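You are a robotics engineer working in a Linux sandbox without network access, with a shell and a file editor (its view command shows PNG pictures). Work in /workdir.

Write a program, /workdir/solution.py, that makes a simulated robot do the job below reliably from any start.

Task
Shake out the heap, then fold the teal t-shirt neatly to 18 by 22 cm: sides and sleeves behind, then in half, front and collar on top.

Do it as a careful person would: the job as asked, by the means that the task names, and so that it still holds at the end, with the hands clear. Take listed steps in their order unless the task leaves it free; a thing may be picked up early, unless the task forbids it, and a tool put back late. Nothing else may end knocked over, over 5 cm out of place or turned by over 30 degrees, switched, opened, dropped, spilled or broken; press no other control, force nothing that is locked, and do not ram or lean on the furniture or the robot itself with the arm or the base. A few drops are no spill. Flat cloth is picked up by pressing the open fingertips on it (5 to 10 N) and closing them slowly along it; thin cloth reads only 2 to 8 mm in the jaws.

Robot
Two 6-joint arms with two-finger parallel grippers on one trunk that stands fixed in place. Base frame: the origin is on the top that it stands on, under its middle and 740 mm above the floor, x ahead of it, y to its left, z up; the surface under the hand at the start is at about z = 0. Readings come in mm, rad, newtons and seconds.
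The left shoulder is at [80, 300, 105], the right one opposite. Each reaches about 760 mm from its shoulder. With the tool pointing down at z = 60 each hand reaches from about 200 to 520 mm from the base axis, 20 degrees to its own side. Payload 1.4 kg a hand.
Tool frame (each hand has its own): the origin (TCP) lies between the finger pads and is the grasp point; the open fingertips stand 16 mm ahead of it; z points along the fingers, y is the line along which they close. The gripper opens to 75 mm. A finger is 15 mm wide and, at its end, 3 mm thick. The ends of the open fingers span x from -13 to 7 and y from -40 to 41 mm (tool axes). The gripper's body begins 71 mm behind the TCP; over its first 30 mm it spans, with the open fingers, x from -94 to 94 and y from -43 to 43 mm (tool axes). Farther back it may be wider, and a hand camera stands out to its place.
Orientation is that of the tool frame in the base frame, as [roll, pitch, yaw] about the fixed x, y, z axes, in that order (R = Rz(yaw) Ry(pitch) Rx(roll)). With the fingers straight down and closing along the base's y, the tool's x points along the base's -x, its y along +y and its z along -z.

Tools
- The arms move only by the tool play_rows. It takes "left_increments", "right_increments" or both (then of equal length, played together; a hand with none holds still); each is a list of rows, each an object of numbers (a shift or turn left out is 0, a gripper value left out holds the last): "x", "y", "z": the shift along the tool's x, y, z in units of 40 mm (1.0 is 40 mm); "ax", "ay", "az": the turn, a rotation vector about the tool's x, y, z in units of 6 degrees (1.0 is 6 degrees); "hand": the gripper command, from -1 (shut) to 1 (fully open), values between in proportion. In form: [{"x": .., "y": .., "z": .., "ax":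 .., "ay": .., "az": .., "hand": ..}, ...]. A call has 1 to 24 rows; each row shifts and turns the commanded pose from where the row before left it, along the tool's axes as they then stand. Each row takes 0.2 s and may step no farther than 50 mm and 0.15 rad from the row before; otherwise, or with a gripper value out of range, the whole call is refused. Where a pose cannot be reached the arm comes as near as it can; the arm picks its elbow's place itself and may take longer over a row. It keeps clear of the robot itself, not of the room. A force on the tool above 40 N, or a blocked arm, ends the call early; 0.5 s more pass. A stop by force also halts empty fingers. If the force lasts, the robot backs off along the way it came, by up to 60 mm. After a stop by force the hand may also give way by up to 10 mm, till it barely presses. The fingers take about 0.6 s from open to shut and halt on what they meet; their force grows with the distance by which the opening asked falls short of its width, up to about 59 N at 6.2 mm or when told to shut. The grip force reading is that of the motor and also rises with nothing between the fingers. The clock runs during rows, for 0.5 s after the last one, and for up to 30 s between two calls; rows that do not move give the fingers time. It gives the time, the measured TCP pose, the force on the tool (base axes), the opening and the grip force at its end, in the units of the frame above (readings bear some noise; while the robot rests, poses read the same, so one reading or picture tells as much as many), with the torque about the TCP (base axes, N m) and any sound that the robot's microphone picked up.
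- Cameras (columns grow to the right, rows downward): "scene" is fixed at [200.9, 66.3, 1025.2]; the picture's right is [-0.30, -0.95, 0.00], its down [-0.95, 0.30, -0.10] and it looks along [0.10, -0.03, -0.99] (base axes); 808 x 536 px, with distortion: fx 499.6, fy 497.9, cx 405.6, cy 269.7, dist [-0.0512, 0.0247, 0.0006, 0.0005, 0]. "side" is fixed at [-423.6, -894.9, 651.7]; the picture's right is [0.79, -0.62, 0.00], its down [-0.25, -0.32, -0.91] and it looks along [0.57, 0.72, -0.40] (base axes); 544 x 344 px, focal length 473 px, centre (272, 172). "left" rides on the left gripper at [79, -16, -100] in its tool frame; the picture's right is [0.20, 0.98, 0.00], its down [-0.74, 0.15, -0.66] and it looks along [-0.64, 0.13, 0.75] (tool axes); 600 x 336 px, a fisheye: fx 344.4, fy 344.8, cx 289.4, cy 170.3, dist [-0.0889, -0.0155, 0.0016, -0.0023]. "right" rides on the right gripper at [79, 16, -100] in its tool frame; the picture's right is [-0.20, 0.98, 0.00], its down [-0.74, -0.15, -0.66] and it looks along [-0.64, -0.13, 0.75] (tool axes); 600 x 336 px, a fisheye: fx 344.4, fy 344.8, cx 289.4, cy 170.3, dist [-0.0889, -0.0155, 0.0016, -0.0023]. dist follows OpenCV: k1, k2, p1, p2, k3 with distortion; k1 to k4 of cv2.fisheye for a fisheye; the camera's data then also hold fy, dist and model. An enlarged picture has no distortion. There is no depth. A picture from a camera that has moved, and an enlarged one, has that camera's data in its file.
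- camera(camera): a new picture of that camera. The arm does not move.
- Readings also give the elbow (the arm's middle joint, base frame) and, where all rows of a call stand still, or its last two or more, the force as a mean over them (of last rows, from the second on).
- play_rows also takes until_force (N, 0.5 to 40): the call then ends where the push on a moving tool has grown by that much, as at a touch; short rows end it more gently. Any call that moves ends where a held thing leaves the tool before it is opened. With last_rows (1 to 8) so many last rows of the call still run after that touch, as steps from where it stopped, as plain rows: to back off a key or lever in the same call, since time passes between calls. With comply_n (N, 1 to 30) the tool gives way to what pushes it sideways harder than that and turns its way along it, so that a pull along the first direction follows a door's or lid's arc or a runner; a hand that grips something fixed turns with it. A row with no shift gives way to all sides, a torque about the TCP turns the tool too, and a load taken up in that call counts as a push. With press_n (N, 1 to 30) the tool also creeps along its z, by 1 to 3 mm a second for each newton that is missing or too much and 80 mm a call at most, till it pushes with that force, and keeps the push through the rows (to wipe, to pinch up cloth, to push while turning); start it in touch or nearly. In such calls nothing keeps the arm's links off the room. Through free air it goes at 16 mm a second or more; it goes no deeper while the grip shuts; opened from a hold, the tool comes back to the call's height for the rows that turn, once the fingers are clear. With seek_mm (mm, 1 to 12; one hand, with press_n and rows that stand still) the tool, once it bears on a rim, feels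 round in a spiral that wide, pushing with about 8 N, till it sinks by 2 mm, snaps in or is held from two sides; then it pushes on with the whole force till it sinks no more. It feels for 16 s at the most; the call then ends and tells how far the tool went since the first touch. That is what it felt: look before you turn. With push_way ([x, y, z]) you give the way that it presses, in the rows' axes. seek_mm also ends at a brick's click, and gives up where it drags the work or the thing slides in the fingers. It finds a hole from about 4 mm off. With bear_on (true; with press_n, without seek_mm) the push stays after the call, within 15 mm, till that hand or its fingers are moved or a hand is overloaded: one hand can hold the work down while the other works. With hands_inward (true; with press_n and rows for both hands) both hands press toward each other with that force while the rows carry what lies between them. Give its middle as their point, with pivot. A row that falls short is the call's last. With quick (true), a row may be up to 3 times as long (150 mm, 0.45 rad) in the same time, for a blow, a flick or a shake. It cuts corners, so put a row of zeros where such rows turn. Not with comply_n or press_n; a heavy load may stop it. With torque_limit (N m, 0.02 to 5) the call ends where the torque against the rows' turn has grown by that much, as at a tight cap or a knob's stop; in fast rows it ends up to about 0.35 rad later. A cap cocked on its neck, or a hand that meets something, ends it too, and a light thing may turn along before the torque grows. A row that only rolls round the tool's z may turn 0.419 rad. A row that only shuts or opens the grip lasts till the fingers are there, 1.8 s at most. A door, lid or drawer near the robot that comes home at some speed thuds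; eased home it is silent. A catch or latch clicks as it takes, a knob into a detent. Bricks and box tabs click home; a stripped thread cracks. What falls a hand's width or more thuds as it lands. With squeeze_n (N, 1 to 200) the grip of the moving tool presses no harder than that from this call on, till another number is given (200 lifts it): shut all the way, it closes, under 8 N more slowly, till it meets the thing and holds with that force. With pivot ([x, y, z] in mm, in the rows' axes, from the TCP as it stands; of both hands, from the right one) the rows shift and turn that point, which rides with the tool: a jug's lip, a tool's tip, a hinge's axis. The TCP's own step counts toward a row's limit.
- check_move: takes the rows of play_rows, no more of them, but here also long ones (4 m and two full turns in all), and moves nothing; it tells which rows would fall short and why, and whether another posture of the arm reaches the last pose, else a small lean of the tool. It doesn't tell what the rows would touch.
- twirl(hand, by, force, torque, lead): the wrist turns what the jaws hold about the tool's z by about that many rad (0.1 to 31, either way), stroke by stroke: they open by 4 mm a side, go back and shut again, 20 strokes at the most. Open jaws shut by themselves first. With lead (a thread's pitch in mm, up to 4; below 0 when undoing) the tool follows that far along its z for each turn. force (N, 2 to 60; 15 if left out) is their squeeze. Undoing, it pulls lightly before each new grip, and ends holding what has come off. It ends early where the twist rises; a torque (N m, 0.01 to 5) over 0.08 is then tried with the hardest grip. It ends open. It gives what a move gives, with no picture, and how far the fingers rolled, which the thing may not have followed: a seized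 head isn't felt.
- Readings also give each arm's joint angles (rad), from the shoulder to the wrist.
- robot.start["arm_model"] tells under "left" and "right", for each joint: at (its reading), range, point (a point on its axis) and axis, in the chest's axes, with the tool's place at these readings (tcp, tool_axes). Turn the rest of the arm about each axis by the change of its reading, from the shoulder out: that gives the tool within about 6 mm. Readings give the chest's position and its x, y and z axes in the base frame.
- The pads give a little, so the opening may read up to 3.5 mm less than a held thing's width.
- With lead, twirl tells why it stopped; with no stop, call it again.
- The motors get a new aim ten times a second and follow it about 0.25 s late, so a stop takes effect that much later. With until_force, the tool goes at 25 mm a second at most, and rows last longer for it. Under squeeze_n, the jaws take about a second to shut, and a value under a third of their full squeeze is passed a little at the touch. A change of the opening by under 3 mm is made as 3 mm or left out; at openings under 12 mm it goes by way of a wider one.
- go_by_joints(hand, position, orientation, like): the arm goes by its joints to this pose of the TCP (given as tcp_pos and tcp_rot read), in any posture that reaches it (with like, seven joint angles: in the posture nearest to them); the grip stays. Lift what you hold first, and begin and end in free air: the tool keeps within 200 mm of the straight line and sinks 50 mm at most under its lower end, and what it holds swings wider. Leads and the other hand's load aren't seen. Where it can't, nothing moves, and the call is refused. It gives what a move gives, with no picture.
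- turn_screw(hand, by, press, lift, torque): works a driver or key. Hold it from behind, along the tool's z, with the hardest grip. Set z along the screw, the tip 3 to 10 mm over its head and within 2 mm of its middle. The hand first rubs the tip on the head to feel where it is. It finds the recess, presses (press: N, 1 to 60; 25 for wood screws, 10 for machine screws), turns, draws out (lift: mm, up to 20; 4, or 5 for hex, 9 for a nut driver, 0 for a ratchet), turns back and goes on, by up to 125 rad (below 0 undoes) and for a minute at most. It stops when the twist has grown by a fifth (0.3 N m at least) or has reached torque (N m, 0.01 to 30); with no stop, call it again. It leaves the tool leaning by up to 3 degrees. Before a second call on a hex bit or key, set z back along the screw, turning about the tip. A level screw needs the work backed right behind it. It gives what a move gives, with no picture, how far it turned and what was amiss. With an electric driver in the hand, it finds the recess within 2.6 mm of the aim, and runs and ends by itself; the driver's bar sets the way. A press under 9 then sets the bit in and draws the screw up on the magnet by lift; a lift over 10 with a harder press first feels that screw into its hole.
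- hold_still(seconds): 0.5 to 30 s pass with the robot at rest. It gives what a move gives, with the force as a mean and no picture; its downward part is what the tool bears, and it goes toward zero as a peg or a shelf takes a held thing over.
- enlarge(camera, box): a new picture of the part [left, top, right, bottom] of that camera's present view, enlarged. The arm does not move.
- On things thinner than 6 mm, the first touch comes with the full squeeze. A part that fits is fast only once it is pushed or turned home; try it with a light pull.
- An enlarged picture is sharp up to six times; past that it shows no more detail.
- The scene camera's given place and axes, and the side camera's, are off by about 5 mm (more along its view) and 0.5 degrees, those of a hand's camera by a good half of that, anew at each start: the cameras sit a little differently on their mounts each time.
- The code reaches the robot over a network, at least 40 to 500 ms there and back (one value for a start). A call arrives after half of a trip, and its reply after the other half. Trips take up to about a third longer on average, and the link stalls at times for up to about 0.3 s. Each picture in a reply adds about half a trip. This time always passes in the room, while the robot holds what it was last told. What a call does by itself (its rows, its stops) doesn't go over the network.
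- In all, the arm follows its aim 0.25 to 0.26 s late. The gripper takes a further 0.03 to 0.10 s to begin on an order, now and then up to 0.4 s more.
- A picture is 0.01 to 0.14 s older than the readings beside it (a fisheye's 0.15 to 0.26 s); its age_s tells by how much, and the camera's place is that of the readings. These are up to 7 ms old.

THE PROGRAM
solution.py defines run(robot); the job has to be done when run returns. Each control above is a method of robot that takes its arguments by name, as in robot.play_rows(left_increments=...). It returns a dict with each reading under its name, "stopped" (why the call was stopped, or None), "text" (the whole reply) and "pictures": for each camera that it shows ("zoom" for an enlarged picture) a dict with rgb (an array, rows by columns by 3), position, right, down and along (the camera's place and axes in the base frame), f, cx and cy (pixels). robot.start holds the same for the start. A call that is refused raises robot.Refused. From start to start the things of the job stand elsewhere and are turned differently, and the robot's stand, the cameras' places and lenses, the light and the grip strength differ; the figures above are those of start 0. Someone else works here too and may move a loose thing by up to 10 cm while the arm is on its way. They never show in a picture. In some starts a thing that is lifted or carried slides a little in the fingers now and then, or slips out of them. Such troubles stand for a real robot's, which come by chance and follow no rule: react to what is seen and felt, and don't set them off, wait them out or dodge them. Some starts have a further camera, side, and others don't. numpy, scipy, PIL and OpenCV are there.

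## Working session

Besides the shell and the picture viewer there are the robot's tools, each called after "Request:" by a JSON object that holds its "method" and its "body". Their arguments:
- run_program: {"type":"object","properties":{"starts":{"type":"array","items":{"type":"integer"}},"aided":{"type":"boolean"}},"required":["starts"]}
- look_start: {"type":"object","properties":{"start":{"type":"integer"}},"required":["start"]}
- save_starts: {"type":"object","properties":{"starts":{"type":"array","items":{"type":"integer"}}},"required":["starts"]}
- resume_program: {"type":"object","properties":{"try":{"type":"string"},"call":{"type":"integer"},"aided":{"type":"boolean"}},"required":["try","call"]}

Start 0 reads:
clock: 0.0
left_tcp_pos: [398.0, 295.1, 112.8]
left_tcp_rot: [-3.133, -0.012, -3.138]
left_force: [-0.5, -0.6, 0.3]
left_torque: [0.0, -0.03, -0.01]
left_opening: 75.0
left_finger_force: 0.0
left_joint angles: [0.009, 0.442, 0.0, 1.335, 1.377, 1.562, 0.012]
left_elbow: [193.0, 299.1, 344.2]
right_tcp_pos: [396.9, -295.0, 119.0]
right_tcp_rot: [3.133, -0.033, 3.141]
right_force: [-0.8, -0.1, -0.9]
right_torque: [0.01, -0.01, 0.02]
right_opening: 75.0
right_finger_force: 0.1
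right_joint angles: [0.009, 0.459, 0.0, 1.288, 1.428, 1.562, 0.009]
right_elbow: [196.9, -299.1, 341.9]
chest position: [-0.1, -0.1, 105.0]
chest axes: [[1.0, 0.0, 0.0], [0.0, 1.0, 0.0], [0.0, 0.0, 1.0]]
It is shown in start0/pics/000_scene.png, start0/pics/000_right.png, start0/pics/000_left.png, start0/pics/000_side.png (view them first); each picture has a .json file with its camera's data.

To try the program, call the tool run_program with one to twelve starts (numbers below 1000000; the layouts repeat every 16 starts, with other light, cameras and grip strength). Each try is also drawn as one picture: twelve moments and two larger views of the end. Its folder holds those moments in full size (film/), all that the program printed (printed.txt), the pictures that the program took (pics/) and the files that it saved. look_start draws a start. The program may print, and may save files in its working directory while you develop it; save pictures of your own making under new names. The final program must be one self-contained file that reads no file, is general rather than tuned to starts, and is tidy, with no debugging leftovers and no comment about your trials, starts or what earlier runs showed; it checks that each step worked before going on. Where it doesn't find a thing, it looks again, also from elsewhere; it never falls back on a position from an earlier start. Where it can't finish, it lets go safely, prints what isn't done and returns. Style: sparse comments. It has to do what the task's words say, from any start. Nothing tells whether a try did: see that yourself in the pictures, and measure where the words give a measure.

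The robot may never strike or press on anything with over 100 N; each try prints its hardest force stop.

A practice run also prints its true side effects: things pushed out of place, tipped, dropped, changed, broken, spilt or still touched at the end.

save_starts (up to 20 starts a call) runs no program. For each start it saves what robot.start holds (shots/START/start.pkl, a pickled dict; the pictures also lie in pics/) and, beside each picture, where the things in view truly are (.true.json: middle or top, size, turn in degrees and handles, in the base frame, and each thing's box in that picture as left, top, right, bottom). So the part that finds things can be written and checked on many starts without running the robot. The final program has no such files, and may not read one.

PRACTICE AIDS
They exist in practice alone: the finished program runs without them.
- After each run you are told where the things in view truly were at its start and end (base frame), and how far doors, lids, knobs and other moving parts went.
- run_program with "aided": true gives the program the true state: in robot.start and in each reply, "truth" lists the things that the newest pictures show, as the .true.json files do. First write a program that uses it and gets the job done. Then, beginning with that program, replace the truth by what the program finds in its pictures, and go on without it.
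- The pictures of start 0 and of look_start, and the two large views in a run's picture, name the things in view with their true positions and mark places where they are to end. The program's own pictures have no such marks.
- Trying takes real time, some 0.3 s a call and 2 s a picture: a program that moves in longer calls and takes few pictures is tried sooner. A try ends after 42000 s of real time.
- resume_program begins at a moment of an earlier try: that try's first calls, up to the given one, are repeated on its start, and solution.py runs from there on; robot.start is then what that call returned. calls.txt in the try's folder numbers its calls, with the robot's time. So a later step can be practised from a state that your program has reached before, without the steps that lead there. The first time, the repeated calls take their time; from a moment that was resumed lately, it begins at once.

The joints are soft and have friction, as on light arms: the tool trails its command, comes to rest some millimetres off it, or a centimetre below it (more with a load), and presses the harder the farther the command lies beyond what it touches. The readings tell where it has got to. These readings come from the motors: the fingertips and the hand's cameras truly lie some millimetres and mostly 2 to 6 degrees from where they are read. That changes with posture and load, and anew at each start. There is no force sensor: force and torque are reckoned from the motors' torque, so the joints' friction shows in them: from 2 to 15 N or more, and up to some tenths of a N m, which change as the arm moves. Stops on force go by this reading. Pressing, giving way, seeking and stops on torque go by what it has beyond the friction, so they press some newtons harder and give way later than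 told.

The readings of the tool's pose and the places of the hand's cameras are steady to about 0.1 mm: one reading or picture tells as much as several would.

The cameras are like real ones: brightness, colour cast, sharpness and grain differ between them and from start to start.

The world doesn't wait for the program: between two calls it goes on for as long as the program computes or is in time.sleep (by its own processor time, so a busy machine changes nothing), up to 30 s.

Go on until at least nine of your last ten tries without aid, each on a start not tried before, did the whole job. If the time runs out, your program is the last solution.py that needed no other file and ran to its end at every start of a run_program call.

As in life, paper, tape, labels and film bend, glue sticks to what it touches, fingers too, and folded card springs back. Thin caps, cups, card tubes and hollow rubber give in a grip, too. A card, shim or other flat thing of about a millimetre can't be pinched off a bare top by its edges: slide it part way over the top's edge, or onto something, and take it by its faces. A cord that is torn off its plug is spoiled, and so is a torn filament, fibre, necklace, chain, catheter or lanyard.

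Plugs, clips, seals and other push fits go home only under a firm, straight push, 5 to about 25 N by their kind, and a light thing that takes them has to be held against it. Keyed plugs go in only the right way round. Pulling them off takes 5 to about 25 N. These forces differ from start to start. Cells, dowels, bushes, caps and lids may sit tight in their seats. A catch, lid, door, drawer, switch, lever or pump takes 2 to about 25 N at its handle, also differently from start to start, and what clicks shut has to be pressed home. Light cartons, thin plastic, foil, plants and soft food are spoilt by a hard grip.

```bash
cd /workdir; ls -laR . | head -50; for f in start0/pics/*.json; do echo $f; cat $f; echo; done; nproc; free -g; python3 -V; pip list 2>/dev/null
```

```text
.:
total 16
drwxr-xr-x  4 agent agent 4096 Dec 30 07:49 .
drwxr-xr-x 22 root  root  4096 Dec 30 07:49 ..
drwxr-xr-x  2 agent agent 4096 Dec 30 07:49 pics
drwxr-xr-x  3 agent agent 4096 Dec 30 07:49 start0

./pics:
total 8
drwxr-xr-x 2 agent agent 4096 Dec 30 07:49 .
drwxr-xr-x 4 agent agent 4096 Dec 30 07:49 ..

./start0:
total 12
drwxr-xr-x 3 agent agent 4096 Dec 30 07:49 .
drwxr-xr-x 4 agent agent 4096 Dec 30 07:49 ..
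drwxr-xr-x 2 agent agent 4096 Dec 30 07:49 pics

./start0/pics:
total 1164
drwxr-xr-x 2 agent agent   4096 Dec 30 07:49 .
drwxr-xr-x 3 agent agent   4096 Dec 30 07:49 ..
-rw-r--r-- 1 agent agent    274 Jan  1  1970 000_left.json
-rw-r--r-- 1 agent agent 182419 Jan  1  1970 000_left.png
-rw-r--r-- 1 agent agent    275 Jan  1  1970 000_right.json
-rw-r--r-- 1 agent agent 212281 Jan  1  1970 000_right.png
-rw-r--r-- 1 agent agent    273 Jan  1  1970 000_scene.json
-rw-r--r-- 1 agent agent 486836 Jan  1  1970 000_scene.png
-rw-r--r-- 1 agent agent    197 Jan  1  1970 000_side.json
-rw-r--r-- 1 agent agent 281766 Jan  1  1970 000_side.png
start0/pics/000_left.json
{"position": [321.2, 279.6, 214.1], "right": [-0.2058, 0.9786, -0.0073], "down": [0.7461, 0.1617, 0.6459], "along": [0.6333, 0.1274, -0.7634], "f": 344.4, "cx": 289.4, "cy": 170.3, "fy": 344.8, "dist": [-0.0889, -0.0155, 0.0016, -0.0023], "model": "fisheye", "age_s": 0.184}
start0/pics/000_right.json
{"position": [321.0, -278.9, 221.5], "right": [0.2042, 0.9789, 0.0001], "down": [0.7604, -0.1588, 0.6298], "along": [0.6165, -0.1286, -0.7768], "f": 344.4, "cx": 289.4, "cy": 170.3, "fy": 344.8, "dist": [-0.0889, -0.0155, 0.0016, -0.0023], "model": "fisheye", "age_s": 0.214}
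start0/pics/000_scene.json
{"position": [200.9, 66.3, 1025.2], "right": [-0.2996, -0.9541, 0.0], "down": [-0.9489, 0.298, -0.1037], "along": [0.0989, -0.0311, -0.9946], "f": 499.6, "cx": 405.6, "cy": 269.7, "fy": 497.9, "dist": [-0.0512, 0.0247, 0.0006, 0.0005, 0], "model": "radial", "age_s": 0.091}
start0/pics/000_side.json
{"position": [-423.6, -894.9, 651.7], "right": [0.7857, -0.6186, 0.0], "down": [-0.2501, -0.3176, -0.9146], "along": [0.5658, 0.7186, -0.4043], "f": 472.6, "cx": 272.0, "cy": 172.0, "age_s": 0.084}
2
               total        used        free      shared  buff/cache   available
Mem:               3           0           3           0           0           3
Swap:              0           0           0
Python 3.13.15
```

View /workdir/start0/pics/000_scene.png

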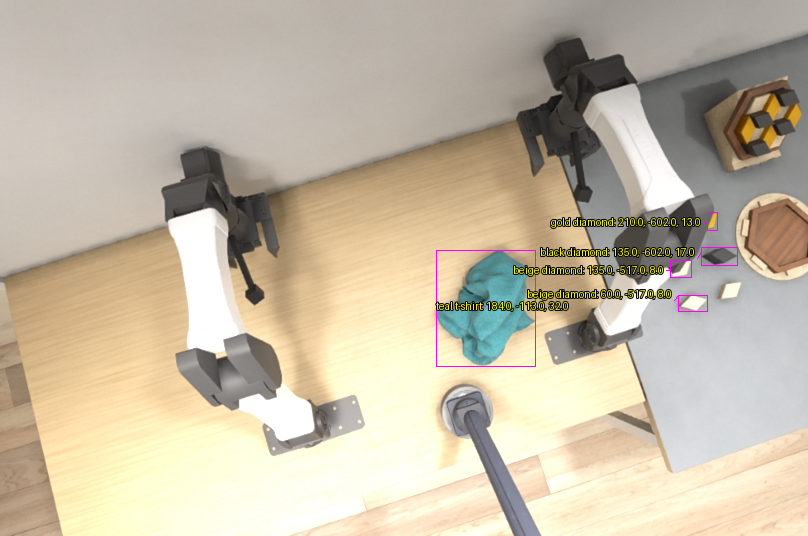

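View /workdir/start0/pics/000_side.png

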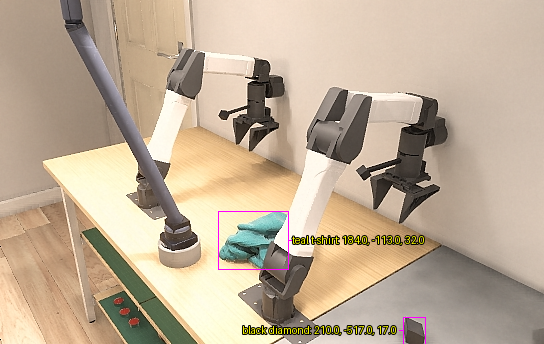

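View /workdir/start0/pics/000_left.png

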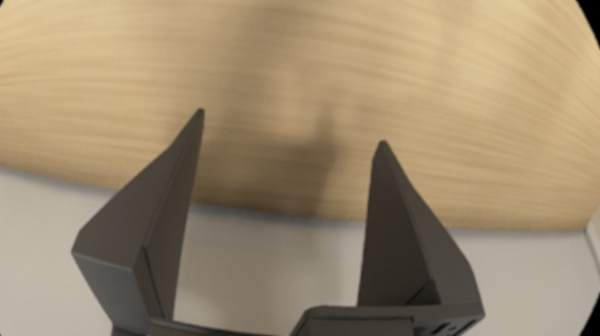

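View /workdir/start0/pics/000_right.png

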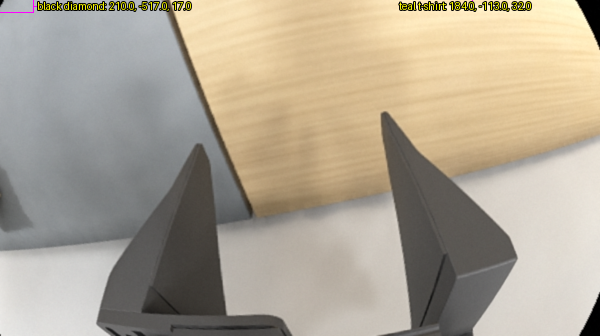

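Request:
{"method": "save_starts", "body": {"starts": [0,1,2,3,4,5,6,7,8,9,10,11,12,13,14,15]}}

```text
shots/0: start.pkl, pics/000_scene.true.json, pics/000_right.true.json, pics/000_left.true.json, pics/000_side.true.json
shots/1: start.pkl, pics/000_scene.true.json, pics/000_right.true.json, pics/000_left.true.json, pics/000_side.true.json
shots/2: start.pkl, pics/000_scene.true.json, pics/000_right.true.json, pics/000_left.true.json, pics/000_side.true.json
shots/3: start.pkl, pics/000_scene.true.json, pics/000_right.true.json, pics/000_left.true.json, pics/000_side.true.json
shots/4: start.pkl, pics/000_scene.true.json, pics/000_right.true.json, pics/000_left.true.json, pics/000_side.true.json
shots/5: start.pkl, pics/000_scene.true.json, pics/000_right.true.json, pics/000_left.true.json, pics/000_side.true.json
shots/6: start.pkl, pics/000_scene.true.json, pics/000_right.true.json, pics/000_left.true.json, pics/000_side.true.json
shots/7: start.pkl, pics/000_scene.true.json, pics/000_right.true.json, pics/000_left.true.json, pics/000_side.true.json
shots/8: start.pkl, pics/000_scene.true.json, pics/000_right.true.json, pics/000_left.true.json, pics/000_side.true.json
shots/9: start.pkl, pics/000_scene.true.json, pics/000_right.true.json, pics/000_left.true.json, pics/000_side.true.json
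shots/10: start.pkl, pics/000_scene.true.json, pics/000_right.true.json, pics/000_left.true.json, pics/000_side.true.json
shots/11: start.pkl, pics/000_scene.true.json, pics/000_right.true.json, pics/000_left.true.json, pics/000_side.true.json
shots/12: start.pkl, pics/000_scene.true.json, pics/000_right.true.json, pics/000_left.true.json, pics/000_side.true.json
shots/13: start.pkl, pics/000_scene.true.json, pics/000_right.true.json, pics/000_left.true.json, pics/000_side.true.json
shots/14: start.pkl, pics/000_scene.true.json, pics/000_right.true.json, pics/000_left.true.json, pics/000_side.true.json
shots/15: start.pkl, pics/000_scene.true.json, pics/000_right.true.json, pics/000_left.true.json, pics/000_side.true.json
```

Request:
{"method": "look_start", "body": {"start": 1}}

```text
clock: 0.0
left_tcp_pos: [397.2, 294.8, 112.2]
left_tcp_rot: [-3.133, -0.016, -3.14]
left_force: [0.9, -0.3, 0.1]
left_torque: [0.01, -0.03, -0.01]
left_opening: 75.0
left_finger_force: 0.1
left_joint angles: [0.009, 0.442, 0.0, 1.337, 1.379, 1.562, 0.012]
left_elbow: [193.1, 299.0, 343.9]
right_tcp_pos: [396.5, -295.4, 118.9]
right_tcp_rot: [3.133, -0.035, 3.138]
right_force: [0.3, -0.5, 0.2]
right_torque: [0.02, 0.03, -0.04]
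right_opening: 75.0
right_finger_force: 0.2
right_joint angles: [0.007, 0.459, 0.0, 1.288, 1.429, 1.562, 0.012]
right_elbow: [197.2, -299.1, 342.1]
chest position: [-0.2, 0.0, 105.0]
chest axes: [[1.0, 0.0, 0.0], [0.0, 1.0, 0.0], [0.0, 0.0, 1.0]]
pictures: runs/002_start1/pics/000_scene.png, runs/002_start1/pics/000_right.png, runs/002_start1/pics/000_left.png, runs/002_start1/pics/000_side.png
```

```bash
cd /workdir; mkdir -p dev; python3 -c "
import cv2,numpy as np,json
for g in range(2):
    ims=[]
    for s in range(g*8,g*8+8):
        im=cv2.imread(f'shots/{s}/pics/000_scene.png'); im=cv2.resize(im,(646,428)); cv2.putText(im,str(s),(10,30),0,1,(0,0,255),2); ims.append(im)
    ims.append(ims[0]*0)
    cv2.imwrite(f'dev/all{g}.png',np.vstack([np.hstack(ims[i:i+3]) for i in range(0,9,3)]))
for s in range(16):
    t=json.load(open(f'shots/{s}/pics/000_scene.true.json'))
    print(s,json.dumps(t)[:700])
    print('   ',open(f'shots/{s}/pics/000_scene.json').read())
"
```

```text
0 {"time_s": 0.0, "things": [{"name": "teal t-shirt", "centre": [184.0, -113.0, 32.0], "corners": [[72.0, -59.0, 2.0], [127.0, -189.0, 18.0], [283.0, -159.0, 29.0], [202.0, -4.0, 13.0]], "top_z": 97.0, "own_corners": [[152.0, -132.0, 2.0], [178.0, -78.0, 1.0], [181.0, -18.0, 1.0], [213.0, -169.0, 1.0]], "lies_open": 0.19, "neck": [205.0, -95.0, 61.0], "box": [436, 250, 535, 366]}, {"name": "black diamond", "centre": [210.0, -517.0, 17.0], "size": [58.0, 33.0, 34.0], "yaw": -106.0, "tilt": 0, "foot_top_z": [0.0, 34.0]}, {"name": "beige diamond", "centre": [135.0, -517.0, 8.0], "size": [58.0, 33.0, 16.0], "yaw": -68.0, "tilt": 0, "foot_top_z": [0.0, 16.0], "box": [670, 260, 691, 277]}, {"name": 
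    {"position": [200.9, 66.3, 1025.2], "right": [-0.2996, -0.9541, 0.0], "down": [-0.9489, 0.298, -0.1037], "along": [0.0989, -0.0311, -0.9946], "f": 499.6, "cx": 405.6, "cy": 269.7, "fy": 497.9, "dist": [-0.0512, 0.0247, 0.0006, 0.0005, 0], "model": "radial", "age_s": 0.091}
1 {"time_s": 0.0, "things": [{"name": "teal t-shirt", "centre": [230.0, -332.0, 32.0], "corners": [[115.0, -285.0, 2.0], [179.0, -412.0, 18.0], [333.0, -370.0, 29.0], [241.0, -222.0, 13.0]], "top_z": 97.0, "own_corners": [[200.0, -353.0, 2.0], [222.0, -298.0, 1.0], [221.0, -237.0, 1.0], [264.0, -386.0, 1.0]], "lies_open": 0.19, "neck": [250.0, -312.0, 61.0], "box": [561, 188, 681, 346]}, {"name": "black diamond", "centre": [260.0, -667.0, 17.0], "size": [58.0, 33.0, 34.0], "yaw": -106.0, "tilt": 0, "foot_top_z": [0.0, 34.0]}]}
    {"position": [96.3, 47.4, 1002.7], "right": [-0.2387, -0.9711, 0.0], "down": [-0.9498, 0.2335, -0.2081], "along": [0.2021, -0.0497, -0.9781], "f": 681.7, "cx": 405.6, "cy": 269.7, "fy": 679.5, "dist": [-0.0512, 0.0247, 0.0006, 0.0005, 0], "model": "radial", "age_s": 0.071}
2 {"time_s": 0.0, "things": [{"name": "teal t-shirt", "centre": [167.0, 102.0, 32.0], "corners": [[271.0, 34.0, 2.0], [233.0, 170.0, 18.0], [73.0, 159.0, 29.0], [136.0, -5.0, 13.0]], "top_z": 97.0, "own_corners": [[201.0, 117.0, 2.0], [168.0, 66.0, 1.0], [158.0, 7.0, 1.0], [144.0, 161.0, 1.0]], "lies_open": 0.19, "neck": [144.0, 86.0, 61.0], "box": [238, 213, 388, 336]}, {"name": "beige diamond", "centre": [240.0, 517.0, 8.0], "size": [58.0, 33.0, 16.0], "yaw": 86.0, "tilt": 0, "foot_top_z": [0.0, 16.0]}, {"name": "beige diamond", "centre": [165.0, 517.0, 8.0], "size": [58.0, 33.0, 16.0], "yaw": 112.0, "tilt": 0, "foot_top_z": [0.0, 16.0]}, {"name": "beige diamond", "centre": [240.0, 602.0, 8.
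    {"position": [217.0, -87.6, 1034.0], "right": [0.8023, -0.5969, 0.0], "down": [-0.5926, -0.7967, -0.119], "along": [0.071, 0.0954, -0.9929], "f": 641.5, "cx": 405.6, "cy": 269.7, "fy": 639.4, "dist": [-0.0512, 0.0247, 0.0006, 0.0005, 0], "model": "radial", "age_s": 0.102}
3 {"time_s": 0.0, "things": [{"name": "teal t-shirt", "centre": [181.0, -108.0, 32.0], "corners": [[63.0, -68.0, 2.0], [135.0, -190.0, 18.0], [286.0, -139.0, 29.0], [184.0, 3.0, 13.0]], "top_z": 97.0, "own_corners": [[152.0, -131.0, 2.0], [171.0, -74.0, 1.0], [165.0, -13.0, 1.0], [218.0, -159.0, 1.0]], "lies_open": 0.19, "neck": [200.0, -87.0, 61.0], "box": [379, 264, 477, 380]}, {"name": "black diamond", "centre": [210.0, -517.0, 17.0], "size": [58.0, 33.0, 34.0], "yaw": -106.0, "tilt": 0, "foot_top_z": [0.0, 34.0], "box": [610, 258, 636, 277]}, {"name": "beige diamond", "centre": [135.0, -517.0, 8.0], "size": [58.0, 33.0, 16.0], "yaw": -68.0, "tilt": 0, "foot_top_z": [0.0, 16.0], "box": [616
    {"position": [78.7, -29.7, 1020.2], "right": [-0.1826, -0.9832, 0.0], "down": [-0.9576, 0.1779, -0.2266], "along": [0.2228, -0.0414, -0.974], "f": 494.1, "cx": 405.6, "cy": 269.7, "fy": 492.5, "dist": [-0.0512, 0.0247, 0.0006, 0.0005, 0], "model": "radial", "age_s": 0.077}
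4 {"time_s": 0.0, "things": [{"name": "teal t-shirt", "centre": [280.0, -130.0, 32.0], "corners": [[157.0, -114.0, 2.0], [251.0, -220.0, 18.0], [389.0, -141.0, 29.0], [262.0, -21.0, 13.0]], "top_z": 97.0, "own_corners": [[256.0, -158.0, 2.0], [264.0, -99.0, 1.0], [247.0, -41.0, 1.0], [327.0, -174.0, 1.0]], "lies_open": 0.19, "neck": [294.0, -106.0, 61.0], "box": [437, 177, 561, 330]}, {"name": "black diamond", "centre": [260.0, -567.0, 17.0], "size": [58.0, 33.0, 34.0], "yaw": -106.0, "tilt": 0, "foot_top_z": [0.0, 34.0]}, {"name": "beige diamond", "centre": [185.0, -567.0, 8.0], "size": [58.0, 33.0, 16.0], "yaw": -68.0, "tilt": 0, "foot_top_z": [0.0, 16.0], "box": [760, 181, 786, 209]}, {"nam
    {"position": [54.8, 123.0, 990.6], "right": [-0.4105, -0.9119, 0.0], "down": [-0.8774, 0.395, -0.2722], "along": [0.2482, -0.1117, -0.9622], "f": 681.7, "cx": 405.6, "cy": 269.7, "fy": 679.5, "dist": [-0.0512, 0.0247, 0.0006, 0.0005, 0], "model": "radial", "age_s": 0.089}
5 {"time_s": 0.0, "things": [{"name": "teal t-shirt", "centre": [147.0, -104.0, 32.0], "corners": [[23.0, -114.0, 2.0], [137.0, -198.0, 18.0], [256.0, -93.0, 29.0], [107.0, -1.0, 13.0]], "top_z": 97.0, "own_corners": [[129.0, -137.0, 2.0], [125.0, -77.0, 1.0], [96.0, -23.0, 1.0], [201.0, -137.0, 1.0]], "lies_open": 0.19, "neck": [156.0, -78.0, 61.0], "box": [383, 263, 487, 363]}, {"name": "black diamond", "centre": [210.0, -517.0, 17.0], "size": [58.0, 33.0, 34.0], "yaw": -106.0, "tilt": 0, "foot_top_z": [0.0, 34.0], "box": [607, 406, 631, 433]}, {"name": "beige diamond", "centre": [135.0, -517.0, 8.0], "size": [58.0, 33.0, 16.0], "yaw": -68.0, "tilt": 0, "foot_top_z": [0.0, 16.0], "box": [578
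    {"position": [117.0, -60.5, 1021.1], "right": [0.6439, -0.7651, 0.0], "down": [-0.7629, -0.642, -0.0761], "along": [0.0582, 0.049, -0.9971], "f": 506.6, "cx": 405.6, "cy": 269.7, "fy": 504.9, "dist": [-0.0512, 0.0247, 0.0006, 0.0005, 0], "model": "radial", "age_s": 0.034}
6 {"time_s": 0.0, "things": [{"name": "teal t-shirt", "centre": [278.0, -152.0, 32.0], "corners": [[158.0, -123.0, 2.0], [239.0, -238.0, 18.0], [385.0, -175.0, 29.0], [272.0, -41.0, 13.0]], "top_z": 97.0, "own_corners": [[251.0, -178.0, 2.0], [265.0, -119.0, 1.0], [254.0, -59.0, 1.0], [320.0, -200.0, 1.0]], "lies_open": 0.19, "neck": [295.0, -129.0, 61.0], "box": [297, 303, 432, 421]}, {"name": "black diamond", "centre": [260.0, -567.0, 17.0], "size": [58.0, 33.0, 34.0], "yaw": -106.0, "tilt": 0, "foot_top_z": [0.0, 34.0]}, {"name": "beige diamond", "centre": [185.0, -567.0, 8.0], "size": [58.0, 33.0, 16.0], "yaw": -68.0, "tilt": 0, "foot_top_z": [0.0, 16.0]}, {"name": "gold diamond", "centre"
    {"position": [329.8, -174.3, 986.3], "right": [0.9974, 0.0721, 0.0], "down": [0.0708, -0.9791, -0.1906], "along": [-0.0137, 0.1902, -0.9817], "f": 573.5, "cx": 405.6, "cy": 269.7, "fy": 571.6, "dist": [-0.0512, 0.0247, 0.0006, 0.0005, 0], "model": "radial", "age_s": 0.028}
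7 {"time_s": 0.0, "things": [{"name": "teal t-shirt", "centre": [280.0, -149.0, 32.0], "corners": [[160.0, -115.0, 2.0], [237.0, -234.0, 18.0], [386.0, -177.0, 29.0], [278.0, -39.0, 13.0]], "top_z": 97.0, "own_corners": [[252.0, -174.0, 2.0], [268.0, -116.0, 1.0], [260.0, -56.0, 1.0], [319.0, -199.0, 1.0]], "lies_open": 0.19, "neck": [297.0, -128.0, 61.0], "box": [416, 345, 579, 475]}, {"name": "black diamond", "centre": [260.0, -567.0, 17.0], "size": [58.0, 33.0, 34.0], "yaw": -106.0, "tilt": 0, "foot_top_z": [0.0, 34.0]}, {"name": "gold diamond", "centre": [260.0, -652.0, 13.0], "size": [58.0, 33.0, 25.0], "yaw": -64.0, "tilt": 0, "foot_top_z": [0.0, 25.0]}]}
    {"position": [43.7, -222.0, 965.3], "right": [0.7776, -0.6288, 0.0], "down": [-0.5806, -0.718, -0.384], "along": [0.2415, 0.2986, -0.9233], "f": 681.7, "cx": 405.6, "cy": 269.7, "fy": 679.5, "dist": [-0.0512, 0.0247, 0.0006, 0.0005, 0], "model": "radial", "age_s": 0.014}
8 {"time_s": 0.0, "things": [{"name": "teal t-shirt", "centre": [247.0, -126.0, 32.0], "corners": [[124.0, -138.0, 2.0], [239.0, -220.0, 18.0], [356.0, -112.0, 29.0], [205.0, -24.0, 13.0]], "top_z": 97.0, "own_corners": [[230.0, -159.0, 2.0], [224.0, -100.0, 1.0], [194.0, -47.0, 1.0], [302.0, -158.0, 1.0]], "lies_open": 0.19, "neck": [256.0, -99.0, 61.0], "box": [440, 163, 561, 315]}, {"name": "black diamond", "centre": [260.0, -567.0, 17.0], "size": [58.0, 33.0, 34.0], "yaw": -106.0, "tilt": 0, "foot_top_z": [0.0, 34.0]}, {"name": "beige diamond", "centre": [185.0, -567.0, 8.0], "size": [58.0, 33.0, 16.0], "yaw": -68.0, "tilt": 0, "foot_top_z": [0.0, 16.0], "box": [783, 169, 799, 193]}, {"nam
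    {"position": [142.3, 59.0, 1010.4], "right": [-0.3343, -0.9425, 0.0], "down": [-0.9365, 0.3322, -0.1125], "along": [0.106, -0.0376, -0.9937], "f": 681.7, "cx": 405.6, "cy": 269.7, "fy": 679.5, "dist": [-0.0512, 0.0247, 0.0006, 0.0005, 0], "model": "radial", "age_s": 0.03}
9 {"time_s": 0.0, "things": [{"name": "teal t-shirt", "centre": [236.0, -255.0, 32.0], "corners": [[126.0, -198.0, 2.0], [178.0, -329.0, 18.0], [335.0, -302.0, 29.0], [257.0, -145.0, 13.0]], "top_z": 97.0, "own_corners": [[204.0, -273.0, 2.0], [231.0, -219.0, 1.0], [235.0, -159.0, 1.0], [265.0, -311.0, 1.0]], "lies_open": 0.19, "neck": [258.0, -236.0, 61.0], "box": [209, 284, 331, 424]}, {"name": "black diamond", "centre": [260.0, -567.0, 17.0], "size": [58.0, 33.0, 34.0], "yaw": -106.0, "tilt": 0, "foot_top_z": [0.0, 34.0], "box": [62, 410, 106, 433]}, {"name": "beige diamond", "centre": [185.0, -567.0, 8.0], "size": [58.0, 33.0, 16.0], "yaw": -68.0, "tilt": 0, "foot_top_z": [0.0, 16.0], "box
    {"position": [297.6, -29.4, 1004.1], "right": [0.2702, 0.9628, 0.0], "down": [0.9536, -0.2677, -0.1379], "along": [-0.1328, 0.0373, -0.9904], "f": 590.0, "cx": 405.6, "cy": 269.7, "fy": 588.1, "dist": [-0.0512, 0.0247, 0.0006, 0.0005, 0], "model": "radial", "age_s": 0.102}
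10 {"time_s": 0.0, "things": [{"name": "teal t-shirt", "centre": [201.0, -148.0, 32.0], "corners": [[89.0, -95.0, 2.0], [144.0, -225.0, 18.0], [301.0, -193.0, 29.0], [218.0, -39.0, 13.0]], "top_z": 97.0, "own_corners": [[169.0, -168.0, 2.0], [195.0, -113.0, 1.0], [197.0, -53.0, 1.0], [231.0, -204.0, 1.0]], "lies_open": 0.19, "neck": [222.0, -130.0, 61.0], "box": [460, 211, 594, 364]}, {"name": "black diamond", "centre": [210.0, -517.0, 17.0], "size": [58.0, 33.0, 34.0], "yaw": -106.0, "tilt": 0, "foot_top_z": [0.0, 34.0], "box": [747, 229, 794, 256]}, {"name": "beige diamond", "centre": [135.0, -517.0, 8.0], "size": [58.0, 33.0, 16.0], "yaw": -68.0, "tilt": 0, "foot_top_z": [0.0, 16.0], "box": 
    {"position": [-36.8, 91.7, 988.7], "right": [-0.1515, -0.9885, 0.0], "down": [-0.9443, 0.1447, -0.2955], "along": [0.292, -0.0448, -0.9554], "f": 681.7, "cx": 405.6, "cy": 269.7, "fy": 679.5, "dist": [-0.0512, 0.0247, 0.0006, 0.0005, 0], "model": "radial", "age_s": 0.027}
11 {"time_s": 0.0, "things": [{"name": "teal t-shirt", "centre": [243.0, -85.0, 32.0], "corners": [[123.0, -115.0, 2.0], [249.0, -179.0, 18.0], [349.0, -55.0, 29.0], [187.0, 11.0, 13.0]], "top_z": 97.0, "own_corners": [[232.0, -120.0, 2.0], [216.0, -62.0, 1.0], [179.0, -13.0, 1.0], [303.0, -108.0, 1.0]], "lies_open": 0.19, "neck": [248.0, -57.0, 61.0], "box": [379, 219, 517, 359]}, {"name": "black diamond", "centre": [210.0, -517.0, 17.0], "size": [58.0, 33.0, 34.0], "yaw": -106.0, "tilt": 0, "foot_top_z": [0.0, 34.0]}, {"name": "beige diamond", "centre": [135.0, -517.0, 8.0], "size": [58.0, 33.0, 16.0], "yaw": -68.0, "tilt": 0, "foot_top_z": [0.0, 16.0], "box": [666, 128, 686, 161]}, {"name": 
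    {"position": [131.6, 114.4, 1022.8], "right": [-0.7275, -0.6861, 0.0], "down": [-0.6657, 0.7058, -0.2421], "along": [0.1661, -0.1761, -0.9702], "f": 681.7, "cx": 405.6, "cy": 269.7, "fy": 679.5, "dist": [-0.0512, 0.0247, 0.0006, 0.0005, 0], "model": "radial", "age_s": 0.041}
12 {"time_s": 0.0, "things": [{"name": "teal t-shirt", "centre": [296.0, -190.0, 32.0], "corners": [[188.0, -128.0, 2.0], [235.0, -262.0, 18.0], [393.0, -241.0, 29.0], [320.0, -81.0, 13.0]], "top_z": 97.0, "own_corners": [[263.0, -207.0, 2.0], [292.0, -155.0, 1.0], [298.0, -94.0, 1.0], [322.0, -247.0, 1.0]], "lies_open": 0.19, "neck": [318.0, -172.0, 61.0], "box": [352, 320, 442, 435]}, {"name": "black diamond", "centre": [260.0, -567.0, 17.0], "size": [58.0, 33.0, 34.0], "yaw": -106.0, "tilt": 0, "foot_top_z": [0.0, 34.0], "box": [262, 518, 289, 545]}, {"name": "beige diamond", "centre": [185.0, -567.0, 8.0], "size": [58.0, 33.0, 16.0], "yaw": -68.0, "tilt": 0, "foot_top_z": [0.0, 16.0], "box"
    {"position": [220.5, -70.7, 1010.8], "right": [0.8343, 0.5513, 0.0], "down": [0.5499, -0.8322, -0.0712], "along": [-0.0392, 0.0594, -0.9975], "f": 498.9, "cx": 405.6, "cy": 269.7, "fy": 497.3, "dist": [-0.0512, 0.0247, 0.0006, 0.0005, 0], "model": "radial", "age_s": 0.103}
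13 {"time_s": 0.0, "things": [{"name": "teal t-shirt", "centre": [261.0, -135.0, 32.0], "corners": [[144.0, -92.0, 2.0], [212.0, -216.0, 18.0], [365.0, -170.0, 29.0], [267.0, -24.0, 13.0]], "top_z": 97.0, "own_corners": [[231.0, -157.0, 2.0], [251.0, -101.0, 1.0], [248.0, -40.0, 1.0], [296.0, -187.0, 1.0]], "lies_open": 0.19, "neck": [280.0, -114.0, 61.0], "box": [252, 216, 375, 313]}, {"name": "black diamond", "centre": [260.0, -567.0, 17.0], "size": [58.0, 33.0, 34.0], "yaw": -106.0, "tilt": 0, "foot_top_z": [0.0, 34.0], "box": [95, 139, 102, 157]}, {"name": "gold diamond", "centre": [260.0, -652.0, 13.0], "size": [58.0, 33.0, 25.0], "yaw": -64.0, "tilt": 0, "foot_top_z": [0.0, 25.0], "box": 
    {"position": [275.5, 69.3, 1011.0], "right": [-0.4805, 0.877, 0.0], "down": [0.8724, 0.478, -0.1028], "along": [-0.0901, -0.0494, -0.9947], "f": 569.9, "cx": 405.6, "cy": 269.7, "fy": 568.0, "dist": [-0.0512, 0.0247, 0.0006, 0.0005, 0], "model": "radial", "age_s": 0.066}
14 {"time_s": 0.0, "things": [{"name": "teal t-shirt", "centre": [281.0, -176.0, 32.0], "corners": [[177.0, -108.0, 2.0], [215.0, -244.0, 18.0], [375.0, -233.0, 29.0], [312.0, -69.0, 13.0]], "top_z": 97.0, "own_corners": [[247.0, -191.0, 2.0], [280.0, -140.0, 1.0], [290.0, -81.0, 1.0], [304.0, -235.0, 1.0]], "lies_open": 0.19, "neck": [304.0, -160.0, 61.0], "box": [412, 210, 552, 346]}, {"name": "black diamond", "centre": [260.0, -567.0, 17.0], "size": [58.0, 33.0, 34.0], "yaw": -106.0, "tilt": 0, "foot_top_z": [0.0, 34.0], "box": [725, 275, 770, 299]}, {"name": "beige diamond", "centre": [185.0, -567.0, 8.0], "size": [58.0, 33.0, 16.0], "yaw": -68.0, "tilt": 0, "foot_top_z": [0.0, 16.0], "box"
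    {"position": [52.7, -49.7, 992.2], "right": [0.0, -1.0, 0.0], "down": [-0.9745, 0.0, -0.2243], "along": [0.2243, 0.0, -0.9745], "f": 681.7, "cx": 405.6, "cy": 269.7, "fy": 679.5, "dist": [-0.0512, 0.0247, 0.0006, 0.0005, 0], "model": "radial", "age_s": 0.128}
15 {"time_s": 0.0, "things": [{"name": "teal t-shirt", "centre": [268.0, -243.0, 32.0], "corners": [[145.0, -227.0, 2.0], [239.0, -333.0, 18.0], [377.0, -254.0, 29.0], [250.0, -134.0, 13.0]], "top_z": 97.0, "own_corners": [[244.0, -272.0, 2.0], [252.0, -212.0, 1.0], [235.0, -154.0, 1.0], [315.0, -287.0, 1.0]], "lies_open": 0.19, "neck": [282.0, -219.0, 61.0], "box": [358, 175, 472, 311]}, {"name": "black diamond", "centre": [260.0, -567.0, 17.0], "size": [58.0, 33.0, 34.0], "yaw": -106.0, "tilt": 0, "foot_top_z": [0.0, 34.0], "box": [533, 109, 549, 134]}, {"name": "beige diamond", "centre": [185.0, -567.0, 8.0], "size": [58.0, 33.0, 16.0], "yaw": -68.0, "tilt": 0, "foot_top_z": [0.0, 16.0], "bo
    {"position": [-54.5, 145.5, 950.1], "right": [-0.7674, -0.6412, 0.0], "down": [-0.574, 0.6869, -0.4457], "along": [0.2858, -0.342, -0.8952], "f": 681.7, "cx": 405.6, "cy": 269.7, "fy": 679.5, "dist": [-0.0512, 0.0247, 0.0006, 0.0005, 0], "model": "radial", "age_s": 0.024}
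```

View /workdir/dev/all0.png

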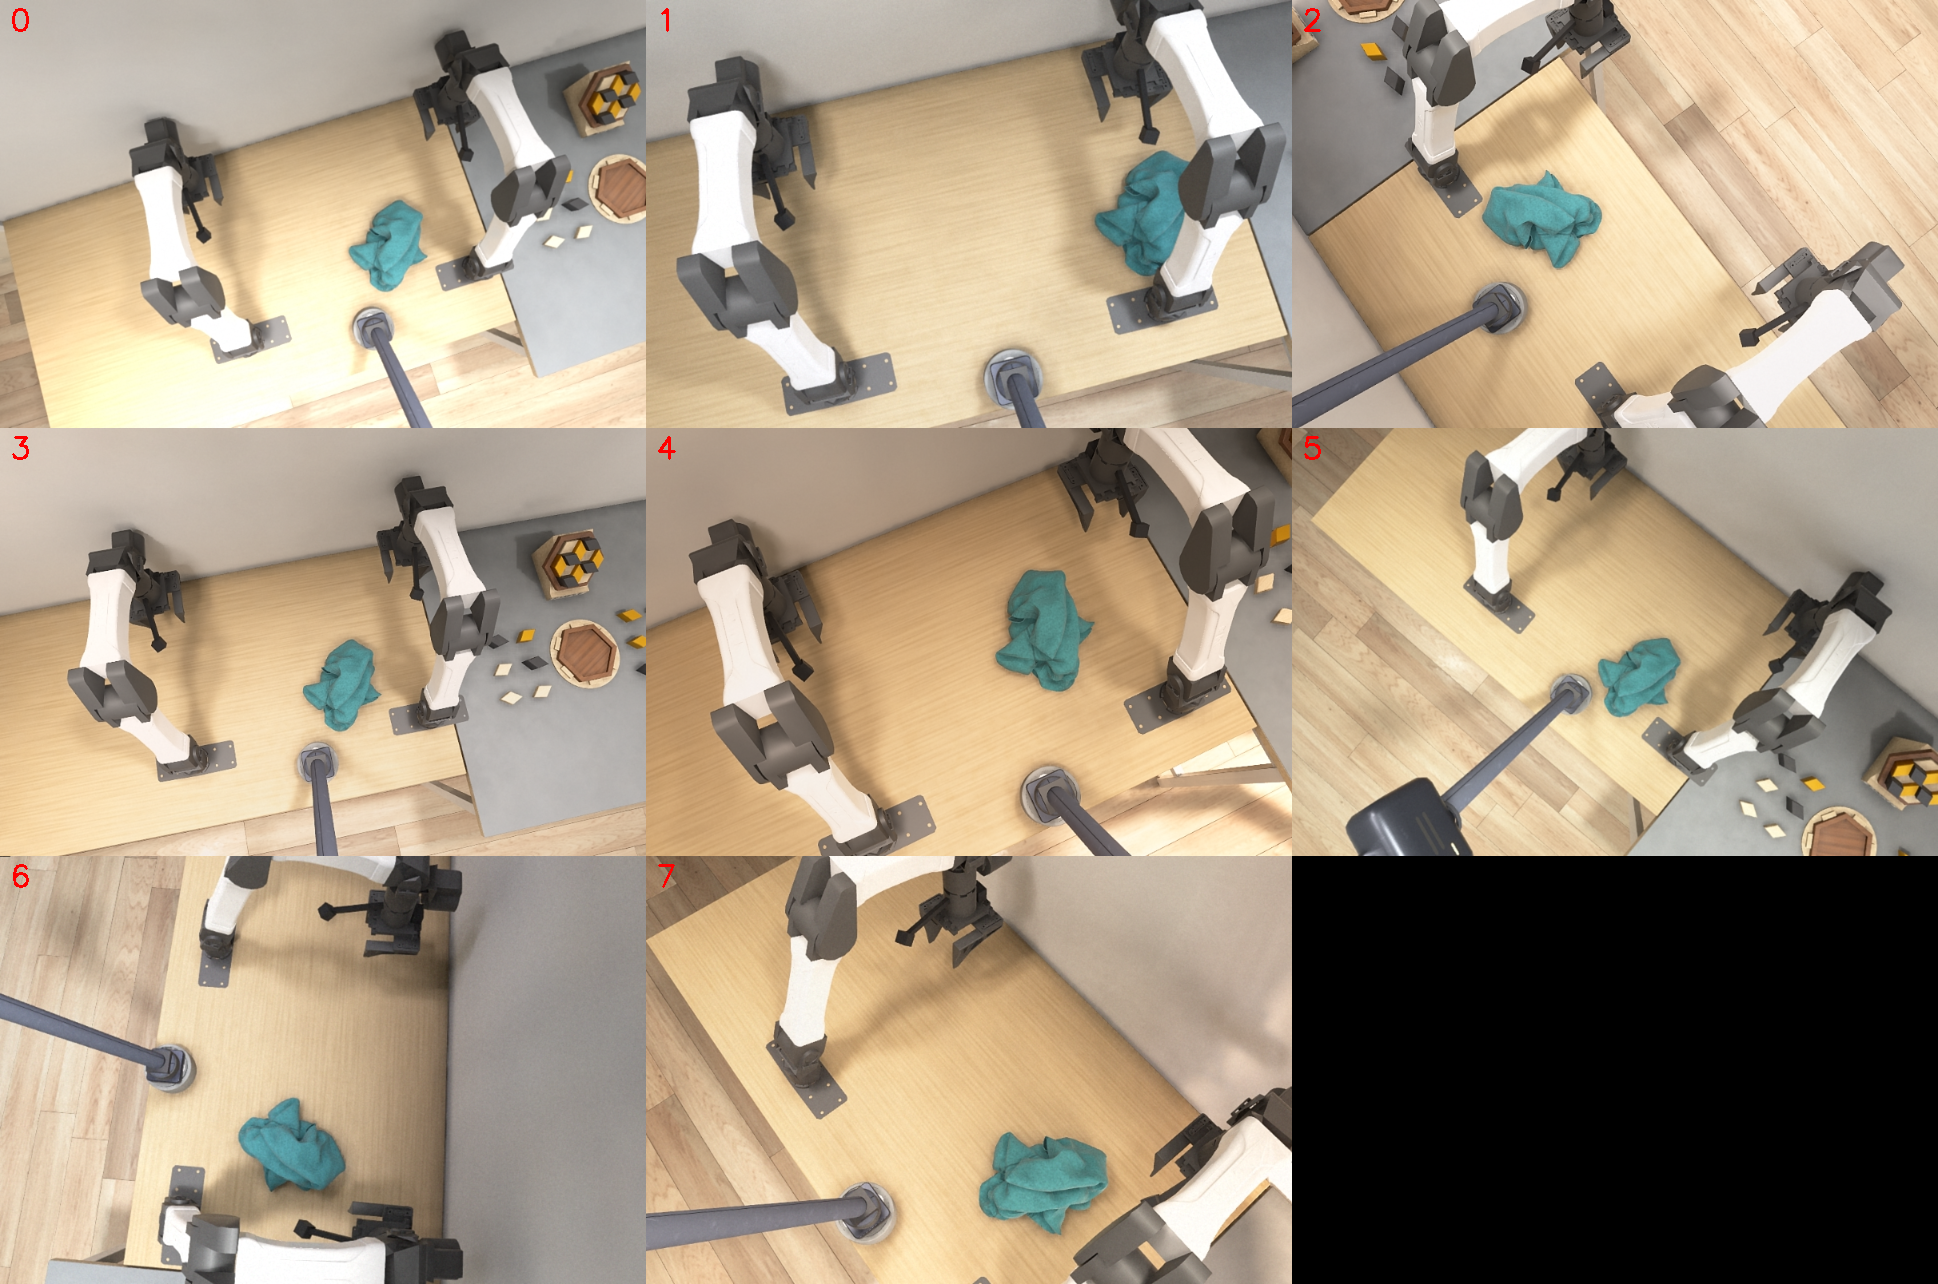

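View /workdir/dev/all1.png

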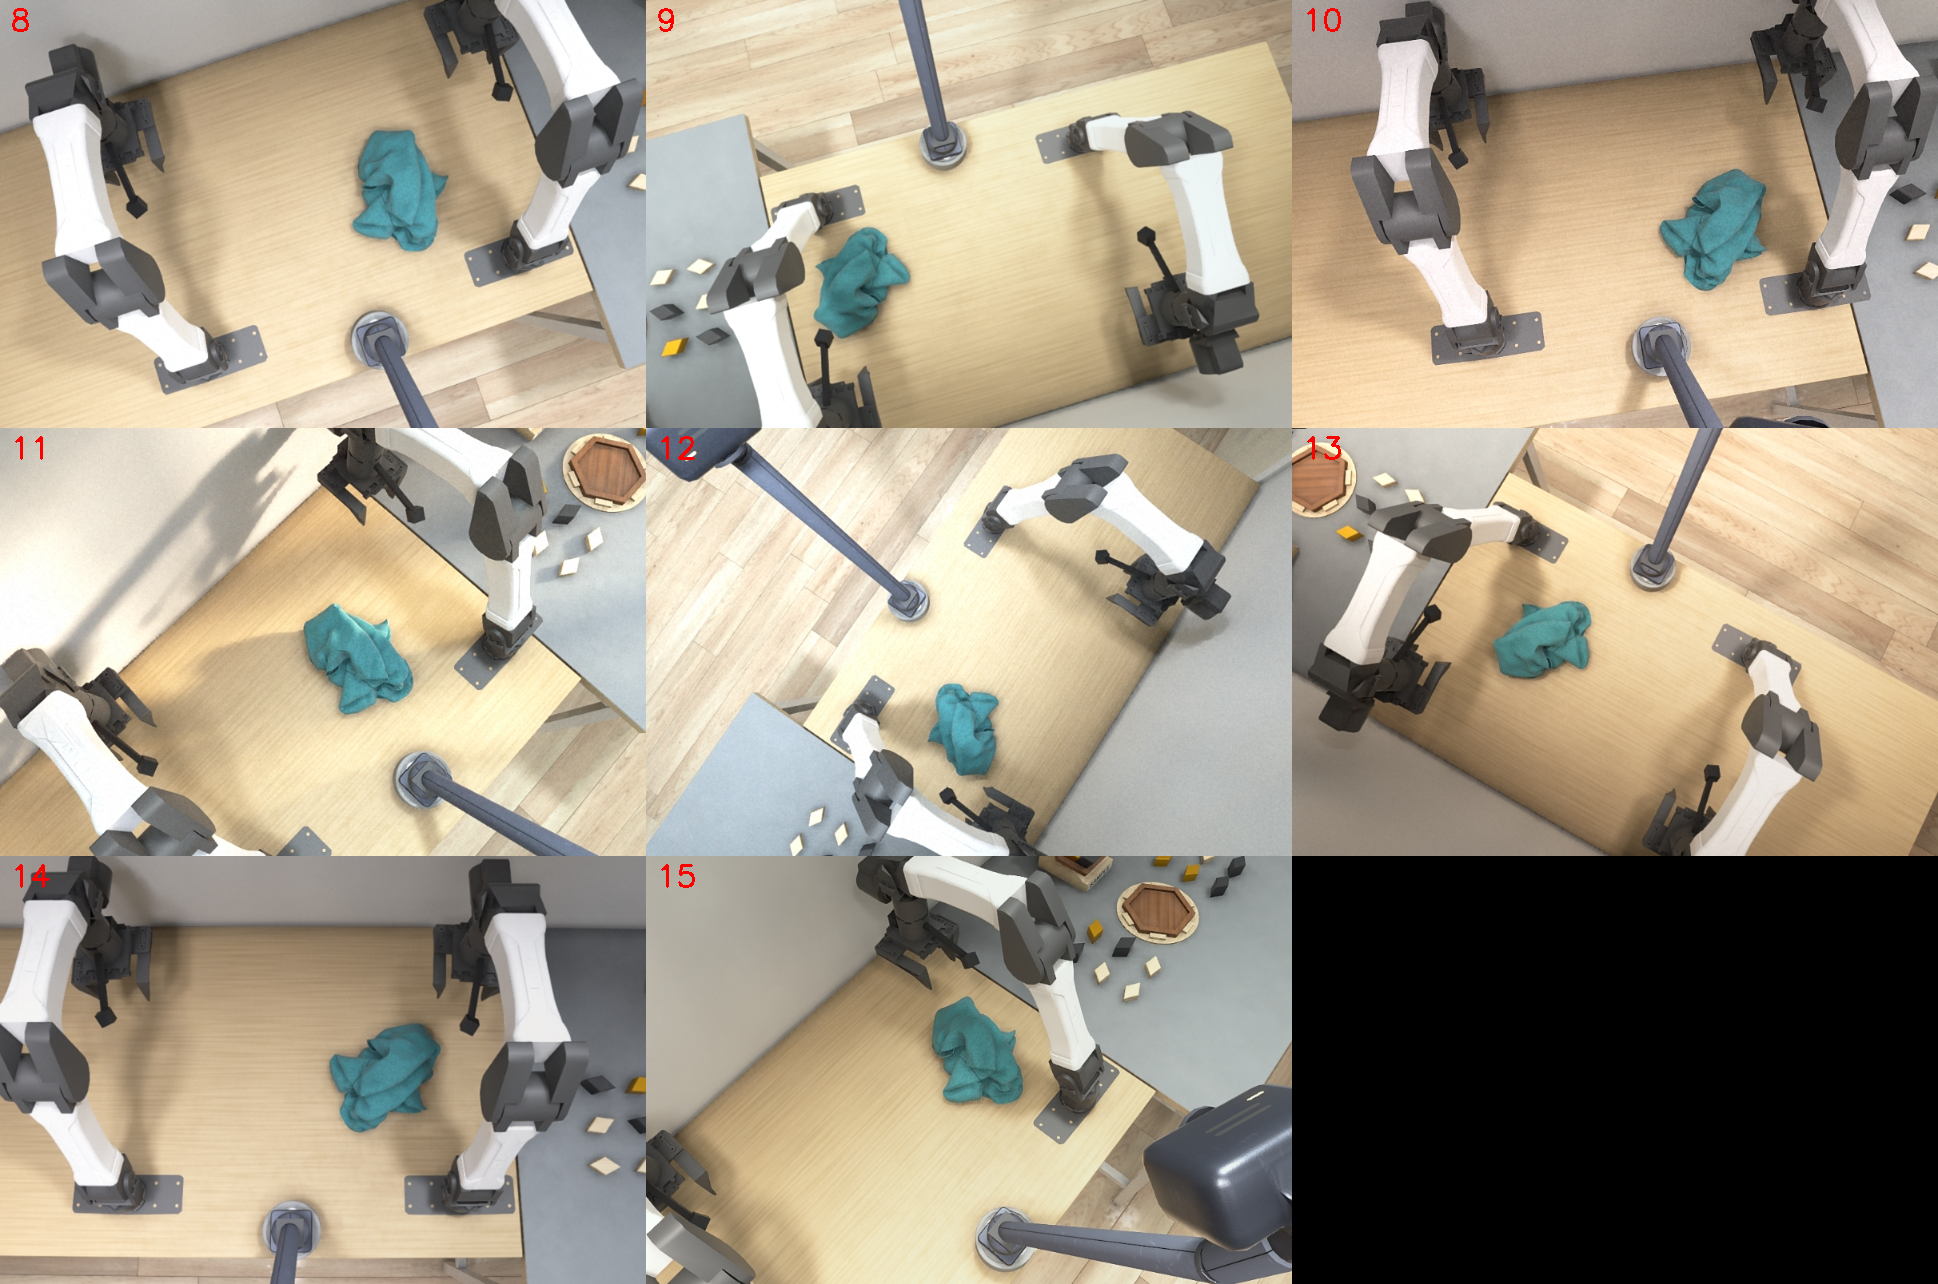

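```bash
cd /workdir; cat > dev/geo.py <<'EOF'
import numpy as np, cv2, json, pickle
def project(pic, P):
    P=np.asarray(P,float); d=P-np.asarray(pic['position'])
    x=d@np.asarray(pic['right']); y=d@np.asarray(pic['down']); z=d@np.asarray(pic['along'])
    z=np.maximum(z,1e-3)
    x=x/z;y=y/z
    dist=pic.get('dist')
    if dist is not None:
        r2=x*x+y*y
        if pic.get('model')=='fisheye':
            r=np.sqrt(r2)+1e-9; t=np.arctan(r); k=dist
            td=t*(1+k[0]*t**2+k[1]*t**4+k[2]*t**6+k[3]*t**8); x=x*td/r;y=y*td/r
        else:
            k1,k2,p1,p2,k3=dist; g=1+k1*r2+k2*r2**2+k3*r2**3
            x,y=x*g+2*p1*x*y+p2*(r2+2*x*x), y*g+p1*(r2+2*y*y)+2*p2*x*y
    return np.stack([pic['cx']+pic['f']*x, pic['cy']+pic.get('fy',pic['f'])*y],-1)
def ortho(pic, xr=(-150,650), yr=(-600,600), s=1.0, z=0):
    xs=np.arange(xr[1],xr[0],-s); ys=np.arange(yr[1],yr[0],-s)
    X,Y=np.meshgrid(xs,ys,indexing='ij')
    uv=project(pic,np.stack([X,Y,np.full_like(X,z,dtype=float)],-1)).astype(np.float32)
    return cv2.remap(pic['rgb'],uv[...,0],uv[...,1],cv2.INTER_CUBIC)
def load(path):
    p=json.load(open(path[:-4]+'.json')); p['rgb']=cv2.imread(path)[...,::-1].copy(); return p
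def grid(im,xr,yr,s,step=100):
    im=im.copy()
    for x in range(-1000,1000,step):
        r=int((xr[1]-x)/s)
        if 0<=r<im.shape[0]: im[r,::4]=(255,0,0); cv2.putText(im,str(x),(2,r),0,0.35,(255,0,0),1)
    for y in range(-1000,1000,step):
        c=int((yr[1]-y)/s)
        if 0<=c<im.shape[1]: im[::4,c]=(255,0,0); cv2.putText(im,str(y),(c,10),0,0.35,(255,0,0),1)
    return im
EOF
cd dev; python3 -c "
from geo import *
ims=[]
for s in range(16):
    d=pickle.load(open(f'../shots/{s}/start.pkl','rb'))
    print(s,list(d['pictures']), d['pictures'].get('side',{}).get('position'))
    im=grid(ortho(d['pictures']['scene'],s=2.5),(-150,650),(-600,600),2.5); cv2.putText(im,str(s),(30,40),0,1,(0,0,255),2); ims.append(im)
cv2.imwrite('o.png',np.vstack([np.hstack(ims[i:i+4]) for i in range(0,16,4)])[...,::-1])
"
```

```text
0 ['scene', 'right', 'left', 'side'] [-423.6 -894.9  651.7]
1 ['scene', 'right', 'left', 'side'] [ 237.4 -799.1  425.7]
2 ['scene', 'right', 'left', 'side'] [961.3  57.7 454. ]
3 ['scene', 'right', 'left', 'side'] [-170.1 -661.7  537.5]
4 ['scene', 'right', 'left', 'side'] [ 181.4 -772.3  444.4]
5 ['scene', 'right', 'left', 'side'] [-386.9 -548.5  406.3]
6 ['scene', 'right', 'left', 'side'] [-481.2 -340.6  447.2]
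7 ['scene', 'right', 'left', 'side'] [-492.5 -324.3  437.2]
8 ['scene', 'right', 'left', 'side'] [-364.1 -466.2  530.7]
9 ['scene', 'right', 'left', 'side'] [-536.9  -96.7  452. ]
10 ['scene', 'right', 'left', 'side'] [-489.4 -430.3  369.1]
11 ['scene', 'right', 'left', 'side'] [-389.3 -544.3  453.9]
12 ['scene', 'right', 'left', 'side'] [ 122.8 -795.   320.7]
13 ['scene', 'right', 'left', 'side'] [-555.6 -172.2  405.3]
14 ['scene', 'right', 'left', 'side'] [-485.  -325.2  441.4]
15 ['scene', 'right', 'left', 'side'] [ 110.6 -772.3  408.4]
```

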